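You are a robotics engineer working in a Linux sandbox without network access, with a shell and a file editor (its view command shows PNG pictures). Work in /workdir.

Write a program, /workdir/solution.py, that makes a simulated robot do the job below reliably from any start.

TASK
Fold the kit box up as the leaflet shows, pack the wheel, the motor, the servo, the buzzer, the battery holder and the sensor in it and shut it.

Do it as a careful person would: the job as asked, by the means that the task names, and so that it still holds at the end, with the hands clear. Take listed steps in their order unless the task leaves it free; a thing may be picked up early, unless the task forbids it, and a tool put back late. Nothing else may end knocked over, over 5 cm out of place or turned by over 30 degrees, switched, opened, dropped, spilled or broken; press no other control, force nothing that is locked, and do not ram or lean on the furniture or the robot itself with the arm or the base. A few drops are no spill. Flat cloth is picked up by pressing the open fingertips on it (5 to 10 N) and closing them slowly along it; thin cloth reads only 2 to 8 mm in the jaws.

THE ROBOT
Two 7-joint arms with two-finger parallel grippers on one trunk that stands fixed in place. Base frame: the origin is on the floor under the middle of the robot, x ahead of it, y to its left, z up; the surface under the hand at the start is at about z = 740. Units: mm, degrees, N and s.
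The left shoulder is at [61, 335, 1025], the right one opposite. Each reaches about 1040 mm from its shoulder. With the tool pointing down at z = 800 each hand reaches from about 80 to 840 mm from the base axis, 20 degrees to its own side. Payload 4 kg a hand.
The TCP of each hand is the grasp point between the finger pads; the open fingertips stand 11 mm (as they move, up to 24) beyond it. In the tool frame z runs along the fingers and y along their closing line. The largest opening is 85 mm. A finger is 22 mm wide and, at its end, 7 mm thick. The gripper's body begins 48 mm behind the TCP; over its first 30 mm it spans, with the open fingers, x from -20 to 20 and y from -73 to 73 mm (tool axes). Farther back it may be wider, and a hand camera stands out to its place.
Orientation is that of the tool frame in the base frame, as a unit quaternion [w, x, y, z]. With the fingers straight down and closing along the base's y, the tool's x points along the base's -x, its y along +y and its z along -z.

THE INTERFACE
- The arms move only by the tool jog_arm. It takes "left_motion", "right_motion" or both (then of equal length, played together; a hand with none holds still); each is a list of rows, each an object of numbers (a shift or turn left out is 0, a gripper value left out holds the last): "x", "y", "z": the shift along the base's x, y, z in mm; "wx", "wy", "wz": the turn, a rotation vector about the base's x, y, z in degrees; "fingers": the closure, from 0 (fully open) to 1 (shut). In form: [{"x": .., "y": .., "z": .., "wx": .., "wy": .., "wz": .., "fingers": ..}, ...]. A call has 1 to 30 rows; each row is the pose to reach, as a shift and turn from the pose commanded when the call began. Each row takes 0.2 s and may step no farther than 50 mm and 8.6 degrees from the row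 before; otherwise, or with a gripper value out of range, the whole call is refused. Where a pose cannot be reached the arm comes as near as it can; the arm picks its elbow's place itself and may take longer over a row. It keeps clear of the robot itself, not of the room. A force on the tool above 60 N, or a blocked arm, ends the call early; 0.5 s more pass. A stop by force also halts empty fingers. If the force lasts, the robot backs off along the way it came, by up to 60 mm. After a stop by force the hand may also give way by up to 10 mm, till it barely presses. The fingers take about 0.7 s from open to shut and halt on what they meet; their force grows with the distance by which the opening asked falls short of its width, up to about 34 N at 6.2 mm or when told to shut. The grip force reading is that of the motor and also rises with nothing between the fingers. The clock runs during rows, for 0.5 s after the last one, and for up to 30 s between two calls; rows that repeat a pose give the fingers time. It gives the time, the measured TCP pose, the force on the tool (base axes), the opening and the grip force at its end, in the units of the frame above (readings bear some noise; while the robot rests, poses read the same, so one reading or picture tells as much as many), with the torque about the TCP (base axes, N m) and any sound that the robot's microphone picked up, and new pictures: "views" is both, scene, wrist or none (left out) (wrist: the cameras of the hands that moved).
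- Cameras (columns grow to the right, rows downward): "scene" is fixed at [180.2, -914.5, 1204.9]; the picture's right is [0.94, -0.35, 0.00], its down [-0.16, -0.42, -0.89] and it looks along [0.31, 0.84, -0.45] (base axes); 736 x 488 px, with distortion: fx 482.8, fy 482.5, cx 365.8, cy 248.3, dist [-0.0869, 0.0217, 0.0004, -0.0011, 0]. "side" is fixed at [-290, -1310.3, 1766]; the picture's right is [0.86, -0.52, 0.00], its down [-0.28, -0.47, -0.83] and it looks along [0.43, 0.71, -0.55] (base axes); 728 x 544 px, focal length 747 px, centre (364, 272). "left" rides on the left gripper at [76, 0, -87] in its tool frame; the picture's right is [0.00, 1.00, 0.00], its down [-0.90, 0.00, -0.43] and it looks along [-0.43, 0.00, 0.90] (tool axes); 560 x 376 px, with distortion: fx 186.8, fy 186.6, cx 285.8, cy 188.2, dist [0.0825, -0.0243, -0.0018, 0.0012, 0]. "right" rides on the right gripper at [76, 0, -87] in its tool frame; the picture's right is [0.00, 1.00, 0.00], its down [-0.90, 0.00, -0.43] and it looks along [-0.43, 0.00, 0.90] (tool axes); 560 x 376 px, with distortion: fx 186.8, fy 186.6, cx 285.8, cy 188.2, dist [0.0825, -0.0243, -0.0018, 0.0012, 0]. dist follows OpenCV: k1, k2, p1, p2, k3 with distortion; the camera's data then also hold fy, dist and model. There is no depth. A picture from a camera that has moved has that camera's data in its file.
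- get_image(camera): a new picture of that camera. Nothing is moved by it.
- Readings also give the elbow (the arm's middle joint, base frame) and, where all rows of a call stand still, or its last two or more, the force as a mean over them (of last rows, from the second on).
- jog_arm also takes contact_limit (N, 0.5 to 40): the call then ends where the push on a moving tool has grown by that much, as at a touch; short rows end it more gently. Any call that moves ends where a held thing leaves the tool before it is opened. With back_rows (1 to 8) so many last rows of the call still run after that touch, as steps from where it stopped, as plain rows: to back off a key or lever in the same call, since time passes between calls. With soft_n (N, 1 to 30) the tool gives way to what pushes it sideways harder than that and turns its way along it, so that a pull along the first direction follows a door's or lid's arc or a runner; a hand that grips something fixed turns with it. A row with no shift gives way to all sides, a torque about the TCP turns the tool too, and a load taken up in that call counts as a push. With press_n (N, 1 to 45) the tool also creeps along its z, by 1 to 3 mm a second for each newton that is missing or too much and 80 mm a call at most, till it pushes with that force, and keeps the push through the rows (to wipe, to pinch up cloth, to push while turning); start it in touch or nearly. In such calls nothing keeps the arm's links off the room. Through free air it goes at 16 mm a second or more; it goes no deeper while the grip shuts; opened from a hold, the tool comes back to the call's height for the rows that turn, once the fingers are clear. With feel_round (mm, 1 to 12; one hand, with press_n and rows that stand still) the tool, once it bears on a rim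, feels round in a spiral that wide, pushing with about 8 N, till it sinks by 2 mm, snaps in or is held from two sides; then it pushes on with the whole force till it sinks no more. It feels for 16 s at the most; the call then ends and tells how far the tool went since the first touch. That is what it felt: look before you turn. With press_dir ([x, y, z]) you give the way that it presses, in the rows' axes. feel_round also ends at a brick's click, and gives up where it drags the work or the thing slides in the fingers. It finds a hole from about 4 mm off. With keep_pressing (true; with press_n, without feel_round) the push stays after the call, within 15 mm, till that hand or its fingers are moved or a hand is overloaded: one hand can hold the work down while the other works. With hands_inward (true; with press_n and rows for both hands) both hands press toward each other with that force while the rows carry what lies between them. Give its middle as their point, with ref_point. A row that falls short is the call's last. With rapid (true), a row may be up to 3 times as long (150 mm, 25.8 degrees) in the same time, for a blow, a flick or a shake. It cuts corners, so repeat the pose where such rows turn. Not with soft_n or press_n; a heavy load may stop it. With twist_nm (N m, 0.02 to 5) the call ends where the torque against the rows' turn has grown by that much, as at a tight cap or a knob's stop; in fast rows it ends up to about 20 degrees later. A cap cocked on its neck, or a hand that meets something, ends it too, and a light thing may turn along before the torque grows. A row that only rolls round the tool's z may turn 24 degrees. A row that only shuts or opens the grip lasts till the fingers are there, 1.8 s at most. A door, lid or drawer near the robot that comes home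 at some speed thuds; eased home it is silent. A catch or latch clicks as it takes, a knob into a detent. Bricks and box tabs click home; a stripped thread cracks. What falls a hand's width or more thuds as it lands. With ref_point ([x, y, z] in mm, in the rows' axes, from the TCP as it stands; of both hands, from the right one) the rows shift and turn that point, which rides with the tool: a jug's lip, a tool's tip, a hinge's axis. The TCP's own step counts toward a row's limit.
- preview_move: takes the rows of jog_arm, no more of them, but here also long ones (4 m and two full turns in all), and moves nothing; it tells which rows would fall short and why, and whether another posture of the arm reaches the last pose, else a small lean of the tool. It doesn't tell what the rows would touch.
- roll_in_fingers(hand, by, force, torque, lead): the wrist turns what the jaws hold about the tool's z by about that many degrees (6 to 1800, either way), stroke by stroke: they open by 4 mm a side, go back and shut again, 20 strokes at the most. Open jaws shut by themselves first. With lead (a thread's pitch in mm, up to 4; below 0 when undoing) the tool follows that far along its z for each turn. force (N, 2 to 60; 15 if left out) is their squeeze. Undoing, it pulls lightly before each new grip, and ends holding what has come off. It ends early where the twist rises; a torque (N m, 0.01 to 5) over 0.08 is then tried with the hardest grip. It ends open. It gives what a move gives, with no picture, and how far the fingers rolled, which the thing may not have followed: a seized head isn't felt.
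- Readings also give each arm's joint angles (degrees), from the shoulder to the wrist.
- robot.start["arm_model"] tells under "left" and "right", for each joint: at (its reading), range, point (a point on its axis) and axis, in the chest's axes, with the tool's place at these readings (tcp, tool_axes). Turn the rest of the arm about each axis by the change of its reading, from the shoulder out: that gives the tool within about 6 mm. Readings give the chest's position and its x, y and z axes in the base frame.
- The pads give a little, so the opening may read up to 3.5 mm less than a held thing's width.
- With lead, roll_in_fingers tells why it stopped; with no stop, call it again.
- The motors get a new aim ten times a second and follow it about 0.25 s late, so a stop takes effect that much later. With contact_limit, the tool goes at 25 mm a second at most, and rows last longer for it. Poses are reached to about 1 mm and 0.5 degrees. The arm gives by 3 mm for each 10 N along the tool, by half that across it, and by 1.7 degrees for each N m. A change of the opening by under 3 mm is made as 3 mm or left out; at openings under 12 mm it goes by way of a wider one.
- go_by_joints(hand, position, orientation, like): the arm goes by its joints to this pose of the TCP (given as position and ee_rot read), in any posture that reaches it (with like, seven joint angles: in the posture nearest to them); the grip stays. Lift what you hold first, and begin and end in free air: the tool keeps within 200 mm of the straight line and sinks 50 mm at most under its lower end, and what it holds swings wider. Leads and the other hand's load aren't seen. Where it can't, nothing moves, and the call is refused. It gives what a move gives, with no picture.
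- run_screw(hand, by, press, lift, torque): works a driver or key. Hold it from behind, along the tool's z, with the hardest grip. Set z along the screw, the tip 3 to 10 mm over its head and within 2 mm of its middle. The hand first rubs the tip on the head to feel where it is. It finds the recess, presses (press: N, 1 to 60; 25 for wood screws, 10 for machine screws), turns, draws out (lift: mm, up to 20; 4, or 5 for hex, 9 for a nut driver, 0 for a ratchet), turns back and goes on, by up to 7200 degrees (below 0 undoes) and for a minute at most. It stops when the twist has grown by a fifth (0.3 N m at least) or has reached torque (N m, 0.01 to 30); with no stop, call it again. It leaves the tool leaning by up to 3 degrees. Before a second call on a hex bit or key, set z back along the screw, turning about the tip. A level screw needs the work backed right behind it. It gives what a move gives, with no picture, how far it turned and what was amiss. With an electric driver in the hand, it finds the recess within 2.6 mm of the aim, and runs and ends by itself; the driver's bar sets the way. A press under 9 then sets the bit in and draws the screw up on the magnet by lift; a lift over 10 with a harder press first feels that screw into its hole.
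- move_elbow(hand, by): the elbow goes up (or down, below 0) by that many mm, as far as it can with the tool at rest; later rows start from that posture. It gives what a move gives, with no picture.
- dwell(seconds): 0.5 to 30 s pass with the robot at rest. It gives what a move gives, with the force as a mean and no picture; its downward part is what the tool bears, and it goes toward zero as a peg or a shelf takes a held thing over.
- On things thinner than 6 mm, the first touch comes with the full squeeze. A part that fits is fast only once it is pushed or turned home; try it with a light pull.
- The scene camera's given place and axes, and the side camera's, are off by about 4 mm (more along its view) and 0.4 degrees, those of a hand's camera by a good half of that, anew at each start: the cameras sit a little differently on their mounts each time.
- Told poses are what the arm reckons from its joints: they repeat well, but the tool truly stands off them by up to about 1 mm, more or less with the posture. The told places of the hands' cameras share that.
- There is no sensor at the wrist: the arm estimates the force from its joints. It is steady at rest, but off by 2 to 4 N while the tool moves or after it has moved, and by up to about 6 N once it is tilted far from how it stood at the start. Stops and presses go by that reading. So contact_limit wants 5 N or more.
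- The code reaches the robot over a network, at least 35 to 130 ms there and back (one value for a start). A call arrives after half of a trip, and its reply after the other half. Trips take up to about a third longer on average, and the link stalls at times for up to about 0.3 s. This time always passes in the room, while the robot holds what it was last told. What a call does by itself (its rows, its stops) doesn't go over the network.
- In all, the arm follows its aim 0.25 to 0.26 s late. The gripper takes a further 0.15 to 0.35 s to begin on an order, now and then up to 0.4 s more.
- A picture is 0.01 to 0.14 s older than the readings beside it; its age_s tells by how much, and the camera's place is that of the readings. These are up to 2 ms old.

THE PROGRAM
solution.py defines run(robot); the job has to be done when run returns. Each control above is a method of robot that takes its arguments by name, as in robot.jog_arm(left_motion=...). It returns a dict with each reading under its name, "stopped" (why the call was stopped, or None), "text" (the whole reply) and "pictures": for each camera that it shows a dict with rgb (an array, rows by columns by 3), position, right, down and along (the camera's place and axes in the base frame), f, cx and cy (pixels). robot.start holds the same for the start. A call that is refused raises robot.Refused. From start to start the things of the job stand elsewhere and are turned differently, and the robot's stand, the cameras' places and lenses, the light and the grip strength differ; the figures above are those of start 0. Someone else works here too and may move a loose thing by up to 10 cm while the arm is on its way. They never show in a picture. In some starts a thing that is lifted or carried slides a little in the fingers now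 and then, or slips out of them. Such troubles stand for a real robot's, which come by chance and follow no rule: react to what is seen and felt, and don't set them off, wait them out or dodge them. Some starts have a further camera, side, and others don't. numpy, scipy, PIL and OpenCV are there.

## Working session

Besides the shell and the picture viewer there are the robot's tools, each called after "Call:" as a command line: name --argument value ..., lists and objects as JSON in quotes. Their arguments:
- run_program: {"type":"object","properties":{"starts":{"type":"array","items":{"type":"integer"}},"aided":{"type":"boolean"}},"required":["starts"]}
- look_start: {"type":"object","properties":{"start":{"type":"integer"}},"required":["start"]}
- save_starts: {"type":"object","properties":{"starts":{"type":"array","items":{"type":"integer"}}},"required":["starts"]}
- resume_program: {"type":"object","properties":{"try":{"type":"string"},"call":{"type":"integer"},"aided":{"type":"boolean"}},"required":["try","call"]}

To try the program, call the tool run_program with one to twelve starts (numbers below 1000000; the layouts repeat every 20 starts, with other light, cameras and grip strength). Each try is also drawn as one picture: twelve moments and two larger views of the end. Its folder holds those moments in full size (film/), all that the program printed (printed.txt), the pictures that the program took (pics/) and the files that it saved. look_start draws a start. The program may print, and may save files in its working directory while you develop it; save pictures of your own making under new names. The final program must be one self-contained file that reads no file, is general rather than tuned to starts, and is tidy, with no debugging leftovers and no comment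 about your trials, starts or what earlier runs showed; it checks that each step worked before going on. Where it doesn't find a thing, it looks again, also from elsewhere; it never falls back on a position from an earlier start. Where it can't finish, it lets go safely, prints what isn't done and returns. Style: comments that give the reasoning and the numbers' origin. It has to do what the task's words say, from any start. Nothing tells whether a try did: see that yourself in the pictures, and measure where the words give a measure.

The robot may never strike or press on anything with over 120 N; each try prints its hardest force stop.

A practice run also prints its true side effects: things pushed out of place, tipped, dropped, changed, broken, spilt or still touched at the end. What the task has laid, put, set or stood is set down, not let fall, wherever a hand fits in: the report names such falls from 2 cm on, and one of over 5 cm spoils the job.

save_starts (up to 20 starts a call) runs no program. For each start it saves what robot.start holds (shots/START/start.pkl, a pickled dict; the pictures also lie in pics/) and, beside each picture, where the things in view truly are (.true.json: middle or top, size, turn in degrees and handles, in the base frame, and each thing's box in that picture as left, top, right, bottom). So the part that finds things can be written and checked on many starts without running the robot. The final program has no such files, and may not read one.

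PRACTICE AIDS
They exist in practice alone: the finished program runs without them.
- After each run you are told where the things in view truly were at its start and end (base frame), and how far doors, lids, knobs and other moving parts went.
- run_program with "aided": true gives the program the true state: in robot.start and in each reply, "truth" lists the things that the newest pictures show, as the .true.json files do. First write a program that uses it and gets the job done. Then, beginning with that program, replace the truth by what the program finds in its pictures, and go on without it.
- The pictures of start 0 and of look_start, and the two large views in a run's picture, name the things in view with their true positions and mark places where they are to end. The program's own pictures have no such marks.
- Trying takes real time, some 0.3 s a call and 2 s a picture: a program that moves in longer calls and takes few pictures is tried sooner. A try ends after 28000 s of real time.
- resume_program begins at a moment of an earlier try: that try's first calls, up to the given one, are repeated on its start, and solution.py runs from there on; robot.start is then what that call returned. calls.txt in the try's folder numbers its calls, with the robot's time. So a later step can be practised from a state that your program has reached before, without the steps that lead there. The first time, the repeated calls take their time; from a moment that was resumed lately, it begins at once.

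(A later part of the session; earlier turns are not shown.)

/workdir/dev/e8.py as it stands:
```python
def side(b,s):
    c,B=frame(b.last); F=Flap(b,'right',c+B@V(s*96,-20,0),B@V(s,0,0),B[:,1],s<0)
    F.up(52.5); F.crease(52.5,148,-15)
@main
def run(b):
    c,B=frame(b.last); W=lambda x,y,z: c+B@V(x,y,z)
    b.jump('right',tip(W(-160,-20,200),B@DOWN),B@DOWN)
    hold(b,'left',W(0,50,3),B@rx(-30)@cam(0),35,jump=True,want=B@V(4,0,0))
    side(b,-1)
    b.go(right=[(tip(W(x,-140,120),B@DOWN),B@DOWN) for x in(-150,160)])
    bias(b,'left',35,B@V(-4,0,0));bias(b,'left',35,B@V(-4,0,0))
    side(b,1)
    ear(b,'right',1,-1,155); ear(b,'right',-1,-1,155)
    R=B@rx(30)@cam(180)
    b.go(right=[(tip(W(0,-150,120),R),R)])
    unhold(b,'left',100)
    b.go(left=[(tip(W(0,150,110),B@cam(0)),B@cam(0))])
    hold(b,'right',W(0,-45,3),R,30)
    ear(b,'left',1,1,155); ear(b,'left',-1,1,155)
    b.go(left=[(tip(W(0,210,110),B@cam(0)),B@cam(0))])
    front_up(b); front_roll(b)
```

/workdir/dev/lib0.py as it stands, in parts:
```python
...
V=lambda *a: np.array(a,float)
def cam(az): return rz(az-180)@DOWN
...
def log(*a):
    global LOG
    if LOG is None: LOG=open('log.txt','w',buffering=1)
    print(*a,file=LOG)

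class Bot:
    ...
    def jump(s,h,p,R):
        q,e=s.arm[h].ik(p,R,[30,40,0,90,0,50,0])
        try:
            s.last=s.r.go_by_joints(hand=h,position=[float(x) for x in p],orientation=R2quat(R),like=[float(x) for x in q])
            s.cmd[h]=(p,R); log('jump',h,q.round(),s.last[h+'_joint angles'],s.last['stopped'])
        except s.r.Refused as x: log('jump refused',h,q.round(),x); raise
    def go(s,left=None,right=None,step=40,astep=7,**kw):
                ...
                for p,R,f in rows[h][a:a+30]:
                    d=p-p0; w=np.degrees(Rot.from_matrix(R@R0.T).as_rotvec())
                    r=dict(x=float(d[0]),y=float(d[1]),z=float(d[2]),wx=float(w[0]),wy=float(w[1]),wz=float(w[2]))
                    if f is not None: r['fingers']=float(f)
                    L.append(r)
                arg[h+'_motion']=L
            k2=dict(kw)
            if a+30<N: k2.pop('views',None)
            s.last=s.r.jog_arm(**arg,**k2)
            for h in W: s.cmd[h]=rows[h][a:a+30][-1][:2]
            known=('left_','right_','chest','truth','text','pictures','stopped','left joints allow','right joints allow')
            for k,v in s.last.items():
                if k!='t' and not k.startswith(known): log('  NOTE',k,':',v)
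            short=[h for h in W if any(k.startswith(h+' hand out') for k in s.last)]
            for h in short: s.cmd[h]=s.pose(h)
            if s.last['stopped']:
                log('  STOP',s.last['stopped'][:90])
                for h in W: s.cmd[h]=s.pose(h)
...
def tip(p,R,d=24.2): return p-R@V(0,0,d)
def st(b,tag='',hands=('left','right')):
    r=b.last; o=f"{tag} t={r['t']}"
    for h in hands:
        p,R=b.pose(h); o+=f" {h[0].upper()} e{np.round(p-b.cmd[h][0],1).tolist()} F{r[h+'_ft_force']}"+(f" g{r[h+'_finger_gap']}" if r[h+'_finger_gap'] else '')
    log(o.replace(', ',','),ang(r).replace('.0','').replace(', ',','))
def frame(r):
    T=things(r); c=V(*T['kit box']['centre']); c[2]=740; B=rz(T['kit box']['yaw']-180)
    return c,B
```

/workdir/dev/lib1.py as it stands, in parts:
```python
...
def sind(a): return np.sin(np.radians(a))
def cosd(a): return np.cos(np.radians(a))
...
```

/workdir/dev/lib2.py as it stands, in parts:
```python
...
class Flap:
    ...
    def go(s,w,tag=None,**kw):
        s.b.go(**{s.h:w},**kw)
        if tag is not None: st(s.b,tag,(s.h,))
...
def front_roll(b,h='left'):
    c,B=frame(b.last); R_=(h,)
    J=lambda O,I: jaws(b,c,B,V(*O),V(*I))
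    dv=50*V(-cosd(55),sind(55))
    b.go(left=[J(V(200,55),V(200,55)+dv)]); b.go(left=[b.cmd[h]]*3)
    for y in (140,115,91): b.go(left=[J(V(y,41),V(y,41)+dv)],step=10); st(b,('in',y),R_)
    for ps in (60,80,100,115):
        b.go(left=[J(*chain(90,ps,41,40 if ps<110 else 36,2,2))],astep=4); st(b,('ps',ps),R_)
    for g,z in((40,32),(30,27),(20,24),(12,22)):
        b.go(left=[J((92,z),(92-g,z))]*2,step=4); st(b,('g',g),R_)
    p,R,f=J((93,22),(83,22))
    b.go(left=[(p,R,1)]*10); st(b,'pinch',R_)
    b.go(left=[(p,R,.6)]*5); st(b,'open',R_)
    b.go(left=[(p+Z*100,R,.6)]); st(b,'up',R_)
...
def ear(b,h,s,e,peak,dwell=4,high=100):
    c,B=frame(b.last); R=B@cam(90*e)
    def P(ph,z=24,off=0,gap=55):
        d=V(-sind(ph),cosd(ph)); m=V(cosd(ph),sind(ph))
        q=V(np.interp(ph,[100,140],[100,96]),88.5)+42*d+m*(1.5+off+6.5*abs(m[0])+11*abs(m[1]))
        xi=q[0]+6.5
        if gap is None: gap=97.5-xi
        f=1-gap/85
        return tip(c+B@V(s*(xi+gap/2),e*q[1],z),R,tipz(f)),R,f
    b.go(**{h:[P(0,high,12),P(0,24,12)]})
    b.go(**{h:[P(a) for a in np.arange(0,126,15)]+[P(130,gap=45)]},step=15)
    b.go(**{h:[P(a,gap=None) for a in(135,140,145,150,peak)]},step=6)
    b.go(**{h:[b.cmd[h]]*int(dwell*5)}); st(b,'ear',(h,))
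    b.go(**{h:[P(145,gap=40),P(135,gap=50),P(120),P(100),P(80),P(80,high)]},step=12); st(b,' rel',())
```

View /workdir/v/a.png

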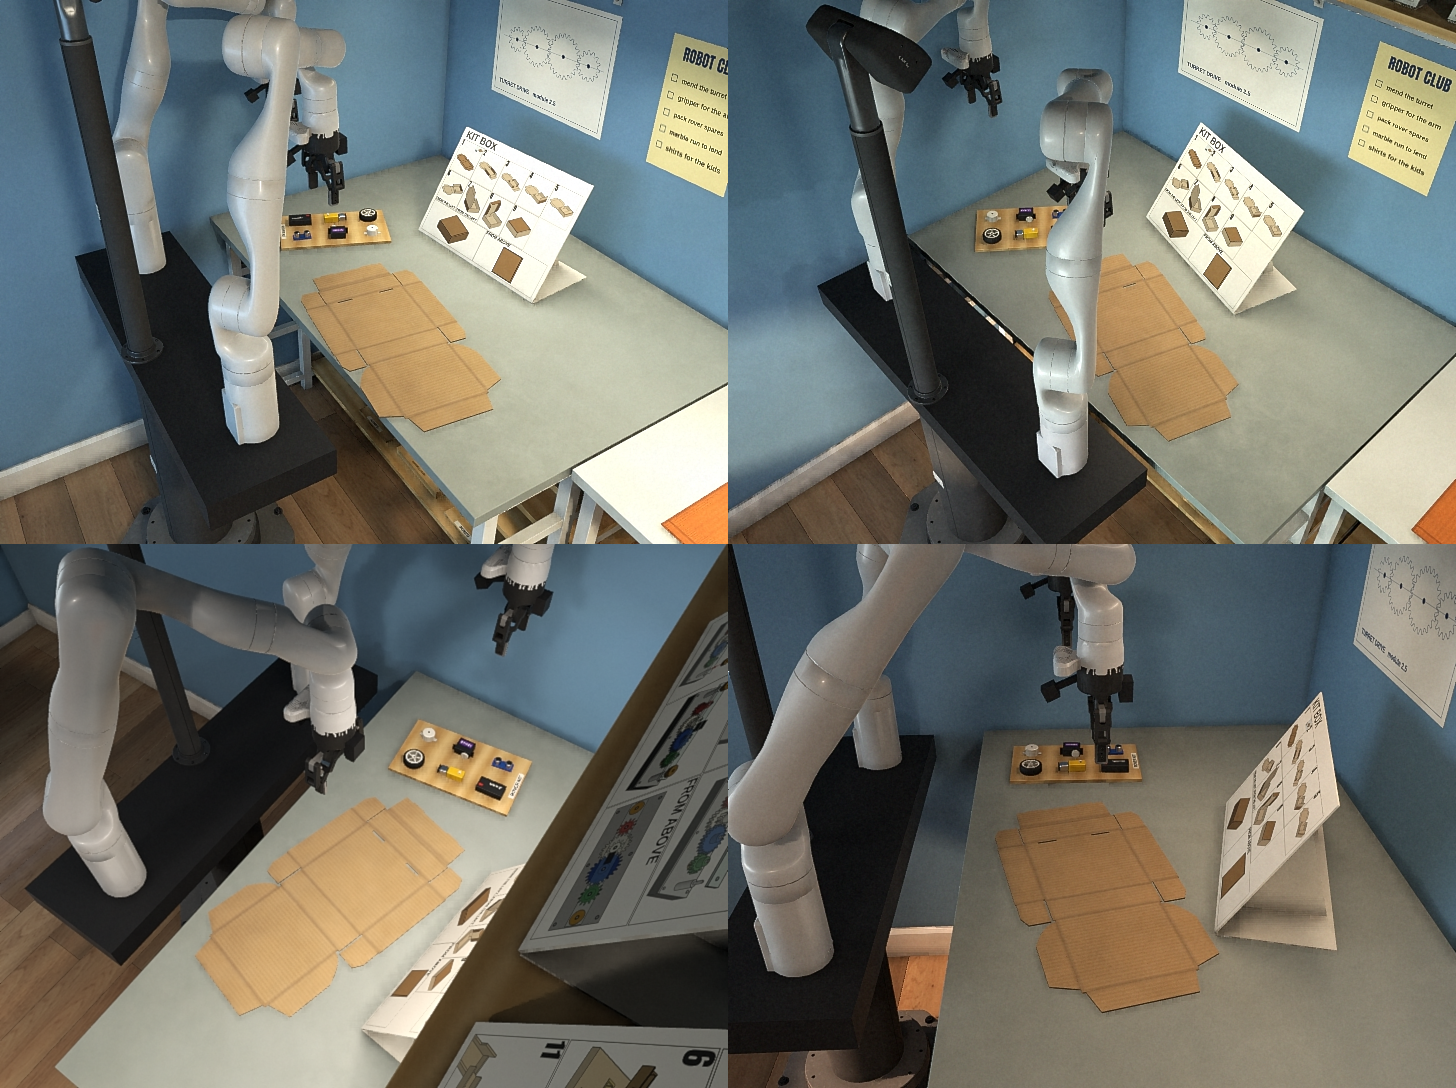

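```bash
cd /workdir; python3 - <<'EOF'
s=open('dev/lib0.py').read()
s=s.replace("            s.last=s.r.jog_arm(**arg,**k2)\n","""            q0={h:s.last[h+'_joint angles'] for h in W}
            s.last=s.r.jog_arm(**arg,**k2)
            if 'press_n' not in kw and not s.last['stopped']:
                with open('calls.pkl','ab') as fh:
                    for h in W: pickle.dump((h,q0[h],s.cmd[h],rows[h][a:a+30],s.last[h+'_joint angles'],s.last[h+'_elbow']),fh)
""")
open('dev/lib0.py','w').write(s)
s=open('dev/lib2.py').read()
s=s.replace("c,B=frame(b.last); R=B@cam(90*e)","c,B=frame(b.last); R=B@cam(90)")
s=s.replace("""    b.go(left=[J(V(200,55),V(200,55)+dv)]); b.go(left=[b.cmd[h]]*3)
""","""    b.go(left=[(b.cmd[h][0]+Z*60,b.cmd[h][1])]); b.jump(h,*J(V(190,120),V(190,120)+dv)[:2])
    b.go(left=[J(V(190,100),V(190,100)+dv),J(V(180,50),V(180,50)+dv)]); log(b.last['left_elbow'])
""")
open('dev/lib2.py','w').write(s)
s=open('dev/e8.py').read()
s=s.replace("    b.go(left=[(tip(W(0,210,110),B@cam(0)),B@cam(0))])\n","    b.jump('left',tip(W(0,210,130),B@cam(-90)),B@cam(-90))\n")
s=s.replace("    b.go(right=[(tip(W(0,-150,120),R),R)])\n","    b.go(right=[(tip(W(-60,-200,130),B@cam(90)),B@cam(90))]); b.jump('right',tip(W(0,-170,150),R),R)\n")
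open('dev/e8.py','w').write(s)
EOF
./mk dev/lib0.py dev/lib1.py dev/lib2.py dev/e8.py
```

```text
(no output)
```

Call:
run_program --starts '[4]' --aided true

```text
start 4: the program ran to its end; ended at 219 s after 88 calls; force stops 0; side effects: kit box is still touched; picture: runs/019_start4/film.png
truly, at the start (base frame, mm): kit box middle [517.0, -138.0, 741.0], turned 178.0 degrees; wheel middle [622.0, 239.0, 758.0], turned -112.0 degrees; kit box inside top [517.0, -140.0, 743.0], turned 178.0 degrees; motor middle [536.0, 271.0, 760.0], turned -20.0 degrees; servo middle [507.0, 198.0, 759.0], turned -25.0 degrees; buzzer middle [591.0, 161.0, 758.0], turned -27.0 degrees; battery holder middle [446.0, 307.0, 758.0], turned -24.0 degrees; sensor middle [417.0, 232.0, 758.0], turned -19.0 degrees; goods board middle [513.0, 237.0, 744.0], turned -112.0 degrees; kit box right side middle [394.0, -134.0, 741.0], turned to 0.0 degrees (shut 90.0, open 0.0); kit box right front ear middle [398.0, -17.0, 741.0], turned to -0.0 degrees (shut 90.0, open 0.0); kit box front wall middle [521.0, -20.0, 741.0], turned to -0.0 degrees (shut 90.0, open 0.0); kit box wall top middle [522.0, 10.0, 741.0], turned to -0.0 degrees (shut 90.0, open 0.0); kit box inner wall middle [523.0, 40.0, 741.0], turned to -0.0 degrees (shut 90.0, open 0.0); kit box right back ear middle [391.0, -252.0, 741.0], turned to 0.0 degrees (shut 90.0, open 0.0); kit box back wall middle [514.0, -256.0, 741.0], turned to -0.0 degrees (shut 90.0, open 0.0)
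truly, at the end (base frame, mm): kit box middle [520.0, -140.0, 741.0], turned 178.0 degrees; wheel middle [622.0, 239.0, 758.0], turned -112.0 degrees; kit box inside top [519.0, -142.0, 743.0], turned 178.0 degrees; motor middle [536.0, 271.0, 760.0], turned -20.0 degrees; servo middle [507.0, 198.0, 759.0], turned -25.0 degrees; buzzer middle [591.0, 161.0, 758.0], turned -27.0 degrees; battery holder middle [446.0, 307.0, 758.0], turned -24.0 degrees; sensor middle [417.0, 232.0, 758.0], turned -19.0 degrees; kit box back wall middle [516.0, -258.0, 741.0], turned to 0.2 degrees (shut 90.0, open 0.0); kit box right back ear middle [445.0, -227.0, 773.0], turned to 89.1 degrees (shut 90.0, open 0.0); kit box left back ear middle [590.0, -230.0, 773.0], turned to 89.6 degrees (shut 90.0, open 0.0); kit box inner wall middle [524.0, 2.0, 811.0], turned to 1.2 degrees (shut 90.0, open 0.0); kit box wall top middle [523.0, -14.0, 787.0], turned to 2.5 degrees (shut 90.0, open 0.0); kit box right side middle [418.0, -137.0, 768.0], turned to 80.0 degrees (shut 90.0, open 0.0); kit box left side middle [621.0, -143.0, 768.0], turned to 79.2 degrees (shut 90.0, open 0.0); kit box front wall middle [523.0, -32.0, 763.0], turned to 52.6 degrees (shut 90.0, open 0.0)
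truly, parts that move: kit box right side turns from 90 (shut) to 0 (open) degrees: 0 at the start, 0 to 141.4 on the way, 80 at the end; kit box right front ear turns from 90 (shut) to 0 (open) degrees: -0 at the start, -14 to 156.7 on the way, 91.9 at the end; kit box front wall turns from 90 (shut) to 0 (open) degrees: -0 at the start, -0 to 93.7 on the way, 52.6 at the end; kit box wall top turns from 90 (shut) to 0 (open) degrees: -0 at the start, -3.4 to 14.6 on the way, 2.5 at the end; kit box inner wall turns from 90 (shut) to 0 (open) degrees: -0 at the start, -5.4 to 12.5 on the way, 1.2 at the end; kit box right back ear turns from 90 (shut) to 0 (open) degrees: 0 at the start, -14 to 154 on the way, 89.1 at the end; kit box back wall turns from 90 (shut) to 0 (open) degrees: -0 at the start, -0 to 0.2 on the way, 0.2 at the end; kit box right lid wing turns from 90 (shut) to 0 (open) degrees: 0 at the start, 0 to 0 on the way, 0 at the end
```

```bash
cd /workdir; ./lg 190 | tail -n +22 | grep -v "^('f'"
```

```text
rel t=70.0 R e[-0.3,0.3,0.6] F[0.5,0.9,-1.7] LS=80 RS=82 LF=-1 box[519,-141,741] 178
ear t=83.8 R e[0.6,-0.0,0.4] F[-0.9,1.0,-0.8] g24.5 LS=89 LF=-1 LB=154 box[519,-141,741] 178
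 rel t=87.2 LS=80 RS=82 LF=-1 LB=90 box[519,-141,741] 178
ear t=99.1 R e[-0.2,-0.0,-0.4] F[-1.3,0.3,-1.0] g24.5 RS=90 LF=-1 RB=154 box[519,-141,741] 178
 rel t=102.5 LS=80 RS=81 LF=-1 RB=89 box[519,-141,741] 178
jump right [ -18.   33.   -0.   97.  -32.   63. -146.] [-16.2, 32.5, 2.9, 97.3, -33.8, 64.2, -144.3] None
hold t=124.9 R e[3.7,1.3,-8.0] F[-0.4,-0.2,28.2] LS=80 RS=81 LB=90 RB=89 box[519,-140,741] 178
hold t=126.0 R e[3.9,1.4,-8.1] F[-0.8,-0.4,30.3] LS=80 RS=81 LB=90 RB=89 box[519,-140,741] 178
ear t=139.6 L e[0.2,0.4,0.3] F[0.8,0.4,-0.8] g22.9 LS=89 RS=81 LF=156 LB=90 RB=89 box[519,-140,741] 178
 rel t=143.1 LS=80 RS=81 LF=91 LB=90 RB=89 box[519,-140,741] 178
  STOP stopped in row 5 (left hand): the held thing left the tool; the commanded pose is now the 
ear t=156.3 L e[-1.0,0.0,0.0] F[-2.6,2.4,-1.2] g22.0 LS=80 RS=92 RF=157 LB=90 RB=89 box[519,-140,741] 178
 rel t=160.4 LS=80 RS=81 RF=92 LB=90 RB=89 box[519,-140,741] 178
jump left [29. 38. -0. 82.  0. 61. 63.] [28.1, 37.9, -1.4, 81.3, 1.0, 60.9, 62.1] None
pre t=172.8 L e[0.8,7.0,0.7] F[-1.2,8.5,3.5] g85.7 LS=80 RS=81 LB=90 RB=89 box[519,-140,741] 178
liftA t=174.0 L e[1.1,6.2,0.3] F[-0.6,8.1,2.3] g85.1 LS=80 RS=81 LB=90 RB=89 FW=4 WT=2 IW=2 box[519,-140,741] 178
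both t=176.3 L e[0.6,6.5,0.4] F[-1.2,9.0,4.4] g85.7 LS=80 RS=81 LB=90 RB=89 FW=4 WT=3 IW=2 box[519,-140,741] 178
fw t=184.8 L e[0.1,0.8,-0.1] F[0.6,5.2,1.5] g85.7 LF=91 RF=92 LB=90 RB=89 FW=90 WT=2 IW=1 box[519,-140,741] 178
fw t=189.3 L e[-0.1,0.8,-0.4] F[0.4,5.2,1.6] g85.7 LF=91 RF=92 LB=90 RB=89 FW=90 WT=2 IW=1 box[519,-140,741] 178
rel t=191.1 L e[-0.3,-0.0,-0.1] F[-0.1,-0.8,-0.8] g85.1 LS=80 RS=81 LB=90 RB=89 FW=49 WT=2 IW=1 box[519,-140,741] 178
jump left [  3.  44.  -0. 101. -68.  62.  49.] [2.3, 44.2, -0.8, 100.6, -68.3, 61.0, 49.0] None
[395.0, 323.9, 1280.0]
('in',140) t=198.5 L e[0.2,-0.5,-0.9] F[-0.4,0.3,-0.6] g50.4 LF=91 RF=92 LB=90 RB=89 FW=49 WT=2 IW=1 box[519,-140,741] 178
('in',115) t=199.7 L e[-0.3,0.1,-0.1] F[-0.3,0.4,-2.4] g50.4 LF=91 RF=92 LB=90 RB=89 FW=59 WT=2 IW=1 box[519,-140,741] 178
('in',91) t=200.9 L e[0.3,2.0,1.2] F[-0.8,5.5,2.1] g51.7 LF=91 RF=92 LB=90 RB=89 FW=86 WT=-3 IW=-4 box[519,-140,741] 178
('ps',60) t=202.0 L e[0.3,1.2,-1.4] F[0.6,1.9,-2.2] g55.6 LF=91 RF=92 LB=90 RB=89 FW=88 IW=-1 box[519,-140,741] 178
('ps',80) t=203.4 L e[-0.4,0.6,-0.4] F[0.4,2.5,-2.0] g51.1 LF=91 RF=92 LB=90 RB=89 FW=90 IW=-1 box[519,-140,741] 178
('ps',100) t=205.0 L e[0.2,0.8,-0.2] F[-0.1,1.9,0.1] g46.8 LF=91 RF=92 LB=90 RB=89 FW=90 WT=1 IW=-1 box[519,-140,741] 178
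('ps',115) t=206.2 L e[0.1,-0.2,3.3] F[-1.9,4.1,4.9] g43.2 LF=94 RF=95 LB=90 RB=89 FW=91 WT=4 IW=2 box[519,-140,741] 178
('g',40) t=207.3 L e[0.7,-1.2,8.4] F[-2.9,2.6,11.6] g41.2 LF=96 RF=97 LB=90 RB=89 FW=91 WT=6 IW=4 box[519,-140,741] 178
('g',30) t=208.5 L e[0.6,-1.9,12.8] F[-3.7,3.8,18.8] g31.7 LF=99 RF=100 LB=90 RB=89 FW=92 WT=3 IW=2 box[519,-140,741] 178
('g',20) t=209.7 L e[1.1,-2.2,15.7] F[-5.2,5.0,23.9] g21.2 LF=104 RF=106 LB=90 RB=89 FW=93 IW=-1 box[519,-140,741] 178
('g',12) t=211.4 L e[1.3,-2.7,17.5] F[-6.0,4.4,24.9] g16.7 LF=102 RF=103 LB=90 RB=89 FW=92 WT=-1 IW=-3 box[519,-140,741] 178
pinch t=214.0 L e[1.6,-0.0,17.4] F[-7.2,8.6,25.1] g3.6 LF=113 RF=117 LB=90 RB=89 FW=94 WT=-3 IW=-5 box[519,-140,741] 178
open t=217.4 L e[1.9,1.8,17.7] F[0.5,0.4,0.9] g34.0 LF=91 RF=92 LB=90 RB=89 FW=82 WT=4 IW=2 box[520,-140,741] 178
up t=218.6 L e[-0.1,0.6,-0.5] F[-0.3,-0.1,-1.1] g34.0 LS=79 RS=80 LB=90 RB=89 FW=53 WT=2 IW=1 box[520,-140,741] 178
```

```bash
cd /workdir; grep -n " 191.1 " runs/019_start4/calls.txt; python3 - <<'EOF'
s=open('dev/lib2.py').read()
a=s.index("    dv=50*V(-cosd(55)"); z=s.index("    for ps in (60,80")
s=s[:a]+"""    dv=50*V(-cosd(45),sind(45))
    b.go(left=[(b.cmd[h][0]+Z*60,b.cmd[h][1])]); b.jump(h,*J(V(215,120),V(215,120)+dv)[:2])
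    b.go(left=[J(V(215,100),V(215,100)+dv),J(V(212,38),V(212,38)+dv)]); log(b.last['left_elbow'])
    for y in (170,140,115,91): b.go(left=[J(V(y,41),V(y,41)+dv)],step=10); st(b,('in',y),R_)
"""+s[z:].replace("(60,80,100,115)","(70,85,100,115)")
open('dev/lib2.py','w').write(s)
EOF
cat > dev/e9.py <<'EOF'
@main
def run(b):
    front_roll(b)
EOF
./mk dev/lib0.py dev/lib1.py dev/lib2.py dev/e9.py
```

```text
71:71 191.1 s jog_arm
```

Call:
resume_program --try "runs/019_start4" --call 71 --aided true

```text
start 4: the program ran to its end; ended at 225 s after 19 calls; force stops 0; side effects: kit box is still touched; picture: runs/020_start4/film.png
truly, at the start (base frame, mm): kit box middle [517.0, -138.0, 741.0], turned 178.0 degrees; wheel middle [622.0, 239.0, 758.0], turned -112.0 degrees; kit box inside top [517.0, -140.0, 743.0], turned 178.0 degrees; motor middle [536.0, 271.0, 760.0], turned -20.0 degrees; servo middle [507.0, 198.0, 759.0], turned -25.0 degrees; buzzer middle [591.0, 161.0, 758.0], turned -27.0 degrees; battery holder middle [446.0, 307.0, 758.0], turned -24.0 degrees; sensor middle [417.0, 232.0, 758.0], turned -19.0 degrees; goods board middle [513.0, 237.0, 744.0], turned -112.0 degrees; kit box right side middle [394.0, -134.0, 741.0], turned to 0.0 degrees (shut 90.0, open 0.0); kit box right front ear middle [398.0, -17.0, 741.0], turned to -0.0 degrees (shut 90.0, open 0.0); kit box front wall middle [521.0, -20.0, 741.0], turned to -0.0 degrees (shut 90.0, open 0.0); kit box wall top middle [522.0, 10.0, 741.0], turned to -0.0 degrees (shut 90.0, open 0.0); kit box inner wall middle [523.0, 40.0, 741.0], turned to -0.0 degrees (shut 90.0, open 0.0); kit box right back ear middle [391.0, -252.0, 741.0], turned to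 0.0 degrees (shut 90.0, open 0.0); kit box back wall middle [514.0, -256.0, 741.0], turned to -0.0 degrees (shut 90.0, open 0.0)
truly, at the end (base frame, mm): kit box middle [519.0, -140.0, 741.0], turned 178.0 degrees; wheel middle [622.0, 239.0, 758.0], turned -112.0 degrees; kit box inside top [519.0, -141.0, 743.0], turned 178.0 degrees; motor middle [536.0, 271.0, 760.0], turned -20.0 degrees; servo middle [507.0, 198.0, 759.0], turned -25.0 degrees; buzzer middle [591.0, 161.0, 758.0], turned -27.0 degrees; battery holder middle [446.0, 307.0, 758.0], turned -24.0 degrees; sensor middle [417.0, 232.0, 758.0], turned -19.0 degrees; kit box back wall middle [516.0, -258.0, 741.0], turned to 0.2 degrees (shut 90.0, open 0.0); kit box inner wall middle [523.0, -25.0, 819.0], turned to 1.4 degrees (shut 90.0, open 0.0); kit box right back ear middle [441.0, -226.0, 775.0], turned to 89.1 degrees (shut 90.0, open 0.0); kit box left back ear middle [593.0, -230.0, 775.0], turned to 89.6 degrees (shut 90.0, open 0.0); kit box wall top middle [523.0, -21.0, 790.0], turned to 38.3 degrees (shut 90.0, open 0.0); kit box right side middle [415.0, -137.0, 767.0], turned to 73.3 degrees (shut 90.0, open 0.0); kit box left side middle [624.0, -143.0, 767.0], turned to 72.6 degrees (shut 90.0, open 0.0); kit box front wall middle [522.0, -34.0, 764.0], turned to 58.6 degrees (shut 90.0, open 0.0)
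truly, parts that move: kit box right side turns from 90 (shut) to 0 (open) degrees: 0 at the start, 0 to 141.4 on the way, 73.3 at the end; kit box right front ear turns from 90 (shut) to 0 (open) degrees: -0 at the start, -14 to 156.7 on the way, 92 at the end; kit box front wall turns from 90 (shut) to 0 (open) degrees: -0 at the start, -0 to 103.5 on the way, 58.6 at the end; kit box wall top turns from 90 (shut) to 0 (open) degrees: -0 at the start, -0 to 68 on the way, 38.3 at the end; kit box inner wall turns from 90 (shut) to 0 (open) degrees: -0 at the start, -0 to 12.9 on the way, 1.4 at the end; kit box right back ear turns from 90 (shut) to 0 (open) degrees: 0 at the start, -14 to 154 on the way, 89.1 at the end; kit box back wall turns from 90 (shut) to 0 (open) degrees: -0 at the start, -0 to 0.2 on the way, 0.2 at the end; kit box right lid wing turns from 90 (shut) to 0 (open) degrees: 0 at the start, 0 to 0 on the way, 0 at the end
```

```bash
cd /workdir; ./lg 190
```

```text
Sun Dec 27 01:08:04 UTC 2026
runs/020_start4
jump left [  5.  40.  -0.  99. -58.  56.  38.] [4.9, 39.9, 0.6, 99.1, -58.5, 56.9, 38.6] None
[377.9, 315.9, 1300.0]
('in',170) t=198.2 L e[-0.0,-0.2,-0.6] F[-0.3,1.6,-0.8] g50.4 RS=81 LF=91 LB=90 RB=89 FW=65 WT=3 IW=1 box[519,-140,741] 178
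('in',140) t=199.3 L e[-0.5,0.2,-0.6] F[0.4,1.0,-1.3] g50.4 LF=91 RF=92 LB=90 RB=89 FW=82 WT=4 IW=2 box[519,-140,741] 178
('in',115) t=200.5 L e[0.2,0.7,0.7] F[0.3,4.5,2.0] g51.1 LF=111 RF=115 LB=90 RB=89 FW=94 WT=12 IW=7 box[519,-140,741] 178
('in',91) t=202.2 L e[0.4,0.2,1.8] F[-0.5,3.3,3.4] g54.4 LF=129 RF=143 LB=90 RB=89 FW=98 WT=15 IW=10 box[519,-140,741] 178
('ps',70) t=203.6 L e[0.3,0.7,1.0] F[0.1,2.0,1.2] g58.3 LF=132 RF=145 LB=90 RB=89 FW=100 WT=16 IW=11 box[519,-140,741] 178
('ps',85) t=205.5 L e[1.4,-0.1,2.5] F[0.8,1.7,3.9] g56.3 LF=138 RF=147 LB=90 RB=89 FW=102 WT=17 IW=11 box[519,-140,741] 178
('ps',100) t=206.9 L e[1.0,-0.5,3.4] F[1.0,1.1,5.5] g53.6 LF=141 RF=147 LB=90 RB=89 FW=104 WT=20 IW=12 box[519,-140,741] 178
('ps',115) t=208.1 L e[0.9,-3.5,5.6] F[1.0,-1.0,7.6] g51.1 LF=139 RF=143 LB=90 RB=89 FW=104 WT=31 IW=13 box[519,-140,741] 178
('g',40) t=209.2 L e[0.8,-4.6,5.8] F[1.8,-2.1,8.6] g52.0 LF=128 RF=128 LB=90 RB=89 FW=100 WT=45 IW=13 box[519,-140,741] 178
('g',30) t=210.4 L e[1.0,-4.4,5.9] F[1.5,-2.2,7.6] g53.3 LF=122 RF=122 LB=90 RB=89 FW=93 WT=56 IW=13 box[519,-140,741] 178
('g',20) t=211.6 L e[0.8,-4.2,5.4] F[0.9,-2.8,7.1] g58.0 LF=120 RF=119 LB=90 RB=89 FW=89 WT=62 IW=13 box[519,-140,741] 178
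('g',12) t=212.8 L e[0.9,-4.8,5.6] F[0.1,-2.8,7.3] g61.9 LF=118 RF=117 LB=90 RB=89 FW=88 WT=64 IW=13 box[519,-140,741] 178
pinch t=215.4 L e[0.6,-4.3,6.0] F[0.6,-2.6,7.1] g61.6 LF=115 RF=114 LB=90 RB=89 FW=85 WT=66 IW=13 box[519,-140,741] 178
open t=222.6 L e[0.9,-7.7,10.9] F[-1.3,-0.7,6.0] g50.4 LF=112 RF=111 LB=90 RB=89 FW=84 WT=68 IW=10 box[519,-140,741] 178
  STOP stopped in row 3 (left hand): the held thing left the tool; the commanded pose is now the 
up t=224.7 L e[-0.4,0.5,0.0] F[-1.0,0.3,-1.3] g34.4 LS=73 RS=73 LB=90 RB=89 FW=59 WT=38 IW=1 box[519,-140,741] 178
```

```bash
cd /workdir && ls && ls dev runs && cat dev/lib0.py
```

```text
__pycache__
dev
lg
mk
pics
runs
shots
solution.py
start0
v
dev:
e1.py
e2.py
e3.py
e4.py
e5.py
e6.py
e7.py
e8.py
e9.py
lib0.py
lib1.py
lib2.py
vis.py

runs:
002_start12
003_start0
004_start0
005_start4
006_start4
007_start4
008_start4
009_start4
010_start17
011_start17
012_start17
013_start4
014_start4
015_start4
016_start4
017_start4
018_start4
019_start4
020_start4
import numpy as np, cv2, json, pickle, sys
from scipy.spatial.transform import Rotation as Rot

def quat2R(q): return Rot.from_quat([q[1],q[2],q[3],q[0]]).as_matrix()
def R2quat(R):
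    q=Rot.from_matrix(R).as_quat(); return [float(q[3]),float(q[0]),float(q[1]),float(q[2])]
def rx(a): return Rot.from_euler('x',a,degrees=True).as_matrix()
def ry(a): return Rot.from_euler('y',a,degrees=True).as_matrix()
def rz(a): return Rot.from_euler('z',a,degrees=True).as_matrix()
DOWN=np.diag([-1.,1,-1])
V=lambda *a: np.array(a,float)
def cam(az): return rz(az-180)@DOWN
def skew(a): return np.array([[0,-a[2],a[1]],[a[2],0,-a[0]],[-a[1],a[0],0]])

class Arm:
    def __init__(s,start,h):
        m=start['arm_model'][h]; C=np.array(start['chest axes']).T; o=np.array(start['chest position'])
        s.q0=np.array(m['at']); s.rng=np.array(m['range'])
        s.pt=np.array(m['point'])@C.T+o; s.ax=np.array(m['axis'])@C.T; s.ax/=np.linalg.norm(s.ax,axis=1)[:,None]
        s.K=[skew(a) for a in s.ax]; s.K2=[k@k for k in s.K]
        s.tcp=C@np.array(m['tcp'])+o; s.R0=Rot.from_matrix(C@np.array(m['tool_axes']).T).as_matrix(); s.h=h
    def fk(s,q):
        R=np.eye(3); t=np.zeros(3); P=[]; A=[]
        d=np.radians(q-s.q0)
        for i in range(7):
            P.append(R@s.pt[i]+t); A.append(R@s.ax[i])
            Ri=np.eye(3)+np.sin(d[i])*s.K[i]+(1-np.cos(d[i]))*s.K2[i]
            t=R@(s.pt[i]-Ri@s.pt[i])+t; R=R@Ri
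        return R@s.tcp+t,R@s.R0,np.array(P),np.array(A)
    def ik(s,p,R,q,pull=0.3):
        q=np.array(q,float)
        for it in range(80):
            p1,R1,P,A=s.fk(q)
            e=np.r_[(p-p1)/300,Rot.from_matrix(R@R1.T).as_rotvec()]
            J=np.vstack([np.cross(A,p1-P).T/300,A.T])
            Ji=J.T@np.linalg.inv(J@J.T+1e-4*np.eye(6))
            g=np.zeros(7); g[2]=-np.radians(q[2])*pull*(it<60)
            dq=Ji@e+(np.eye(7)-Ji@J)@g
            q+=np.degrees(dq*min(1,.3/(abs(dq).max()+1e-9)))
            q[[0,2,4,6]]=(q[[0,2,4,6]]+180)%360-180
            if abs(dq).max()<1e-4: break
        return q,np.linalg.norm(e)

START0={'arm_model': {'left': {'at': [14.7, 20.8, 32.73, 92.73, -11.8, 69.94, -159.67], 'range': [[-175.0, 175.0], [-126.0, 126.0], [-175.0, 175.0], [2.0, 145.0], [-175.0, 175.0], [-117.0, 117.0], [-175.0, 175.0]], 'point': [[60.0, 330.0, -128.4], [61.4, 335.2, 0.0], [135.3, 322.4, 196.7], [209.3, 297.4, 392.1], [394.6, 359.7, 319.4], [487.9, 394.2, 283.0], [487.9, 394.0, 115.6]], 'axis': [[0.0, 0.0, -1.0], [0.2537, 0.9673, 0.0], [0.3435, -0.0901, 0.9348], [-0.2754, 0.942, 0.192], [0.8805, 0.3273, -0.343], [-0.3485, 0.9373, -0.0001], [0.0, 0.0, -1.0]], 'slides': [False, False, False, False, False, False, False], 'tcp': [488.0, 394.0, -26.5], 'tool_axes': [[-1.0, -0.0011, 0.0], [-0.0011, 1.0, 0.0], [0.0, 0.0, -1.0]]}, 'right': {'at': [36.2, 17.58, -8.58, 89.14, 2.84, 73.31, 134.85], 'range': [[-175.0, 175.0], [-126.0, 126.0], [-175.0, 175.0], [2.0, 145.0], [-175.0, 175.0], [-117.0, 117.0], [-175.0, 175.0]], 'point': [[60.0, -330.0, -128.4], [63.2, -334.3, 0.0], [118.2, -302.0, 200.6], [165.0, -259.9, 401.4], [301.5, -113.6, 342.4], [373.0, -41.5, 312.3], [373.5, -41.3, 144.8]], 'axis': [[0.0, 0.0, 1.0], [-0.5906, 0.807, 0.0], [-0.2438, -0.1784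, -0.9533], [-0.6988, 0.7139, 0.0451], [-0.6761, -0.6797, 0.2844], [-0.7095, 0.7047, -0.0025], [-0.0039, -0.0004, 1.0]], 'slides': [False, False, False, False, False, False, False], 'tcp': [374.1, -41.3, 2.8], 'tool_axes': [[-1.0, -0.0008, -0.0039], [-0.0008, 1.0, 0.0004], [0.0039, 0.0004, -1.0]]}}, 'chest axes': [[1.0, 0.0, 0.0], [0.0, 1.0, 0.0], [0.0, 0.0, 1.0]], 'chest position': [0.1, 0.1, 1024.6]}
LOG=None
def log(*a):
    global LOG
    if LOG is None: LOG=open('log.txt','w',buffering=1)
    print(*a,file=LOG)

class Bot:
    def __init__(s,robot):
        s.r=robot; s.last=robot.start
        s.cmd={h:s.pose(h) for h in('left','right')}
        s.arm={h:Arm(START0 if 'arm_model' not in robot.start else robot.start,h) for h in('left','right')}
    def pose(s,h): return np.array(s.last[h+'_position'],float),quat2R(s.last[h+'_ee_rot'])
    def jump(s,h,p,R):
        q,e=s.arm[h].ik(p,R,[30,40,0,90,0,50,0])
        try:
            s.last=s.r.go_by_joints(hand=h,position=[float(x) for x in p],orientation=R2quat(R),like=[float(x) for x in q])
            s.cmd[h]=(p,R); log('jump',h,q.round(),s.last[h+'_joint angles'],s.last['stopped'])
        except s.r.Refused as x: log('jump refused',h,q.round(),x); raise
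    def go(s,left=None,right=None,step=40,astep=7,**kw):
        """left/right: list of waypoints (p,R[,fingers])"""
        W={h:w for h,w in(('left',left),('right',right)) if w}
        n=len(next(iter(W.values())))
        cur={h:s.cmd[h] for h in W}; rows={h:[] for h in W}
        for i in range(n):
            k=1
            for h in W:
                p,R=W[h][i][:2]
                k=max(k,int(np.ceil(np.linalg.norm(p-cur[h][0])/step)),int(np.ceil(np.degrees(Rot.from_matrix(R@cur[h][1].T).magnitude())/astep)))
            for h in W:
                p,R=W[h][i][:2]; f=W[h][i][2] if len(W[h][i])>2 else None
                rv=Rot.from_matrix(R@cur[h][1].T).as_rotvec()
                for j in range(1,k+1):
                    rows[h].append((cur[h][0]+(p-cur[h][0])*j/k,Rot.from_rotvec(rv*j/k).as_matrix()@cur[h][1],f))
                cur[h]=(np.array(p,float),R)
        N=len(rows[next(iter(W))])
        a=-30
        while a+30<N:
            a+=30; arg={}
            for h in W:
                p0,R0=s.cmd[h]; L=[]
                for p,R,f in rows[h][a:a+30]:
                    d=p-p0; w=np.degrees(Rot.from_matrix(R@R0.T).as_rotvec())
                    r=dict(x=float(d[0]),y=float(d[1]),z=float(d[2]),wx=float(w[0]),wy=float(w[1]),wz=float(w[2]))
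                    if f is not None: r['fingers']=float(f)
                    L.append(r)
                arg[h+'_motion']=L
            k2=dict(kw)
            if a+30<N: k2.pop('views',None)
            q0={h:s.last[h+'_joint angles'] for h in W}
            s.last=s.r.jog_arm(**arg,**k2)
            if 'press_n' not in kw and not s.last['stopped']:
                with open('calls.pkl','ab') as fh:
                    for h in W: pickle.dump((h,q0[h],s.cmd[h],rows[h][a:a+30],s.last[h+'_joint angles'],s.last[h+'_elbow']),fh)
            for h in W: s.cmd[h]=rows[h][a:a+30][-1][:2]
            known=('left_','right_','chest','truth','text','pictures','stopped','left joints allow','right joints allow')
            for k,v in s.last.items():
                if k!='t' and not k.startswith(known): log('  NOTE',k,':',v)
            short=[h for h in W if any(k.startswith(h+' hand out') for k in s.last)]
            for h in short: s.cmd[h]=s.pose(h)
            if s.last['stopped']:
                log('  STOP',s.last['stopped'][:90])
                for h in W: s.cmd[h]=s.pose(h)
                if 'held thing left' in s.last['stopped'] and not getattr(s,'carry',0):
                    a+=int(s.last['stopped'].split('row ')[1].split()[0].strip(':'))-1-30; continue
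                break
        return s.last

SH={'left side':'LS','right side':'RS','left front ear':'LF','right front ear':'RF','left back ear':'LB','right back ear':'RB','front wall':'FW','wall top':'WT','inner wall':'IW','back wall':'BW','lid':'LID','left lid wing':'LW','right lid wing':'RW','lid flap':'FL'}
def things(r):
    t=r.get('truth') or []
    if isinstance(t,dict): t=t.get('things',t)
    return {x['name']:x for x in t}
def ang(r):
    T=things(r); s=' '.join(f"{SH[k]}={T['kit box '+k]['now']:.0f}" for k in SH if 'kit box '+k in T and abs(T['kit box '+k]['now'])>=.5)
    if 'kit box' in T: s+=f" box{T['kit box']['centre']} {T['kit box']['yaw']}"+(f" tilt{T['kit box']['tilt']}" if T['kit box']['tilt'] else '')
    return s
def tip(p,R,d=24.2): return p-R@V(0,0,d)
def st(b,tag='',hands=('left','right')):
    r=b.last; o=f"{tag} t={r['t']}"
    for h in hands:
        p,R=b.pose(h); o+=f" {h[0].upper()} e{np.round(p-b.cmd[h][0],1).tolist()} F{r[h+'_ft_force']}"+(f" g{r[h+'_finger_gap']}" if r[h+'_finger_gap'] else '')
    log(o.replace(', ',','),ang(r).replace('.0','').replace(', ',','))
def frame(r):
    T=things(r); c=V(*T['kit box']['centre']); c[2]=740; B=rz(T['kit box']['yaw']-180)
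    return c,B
```

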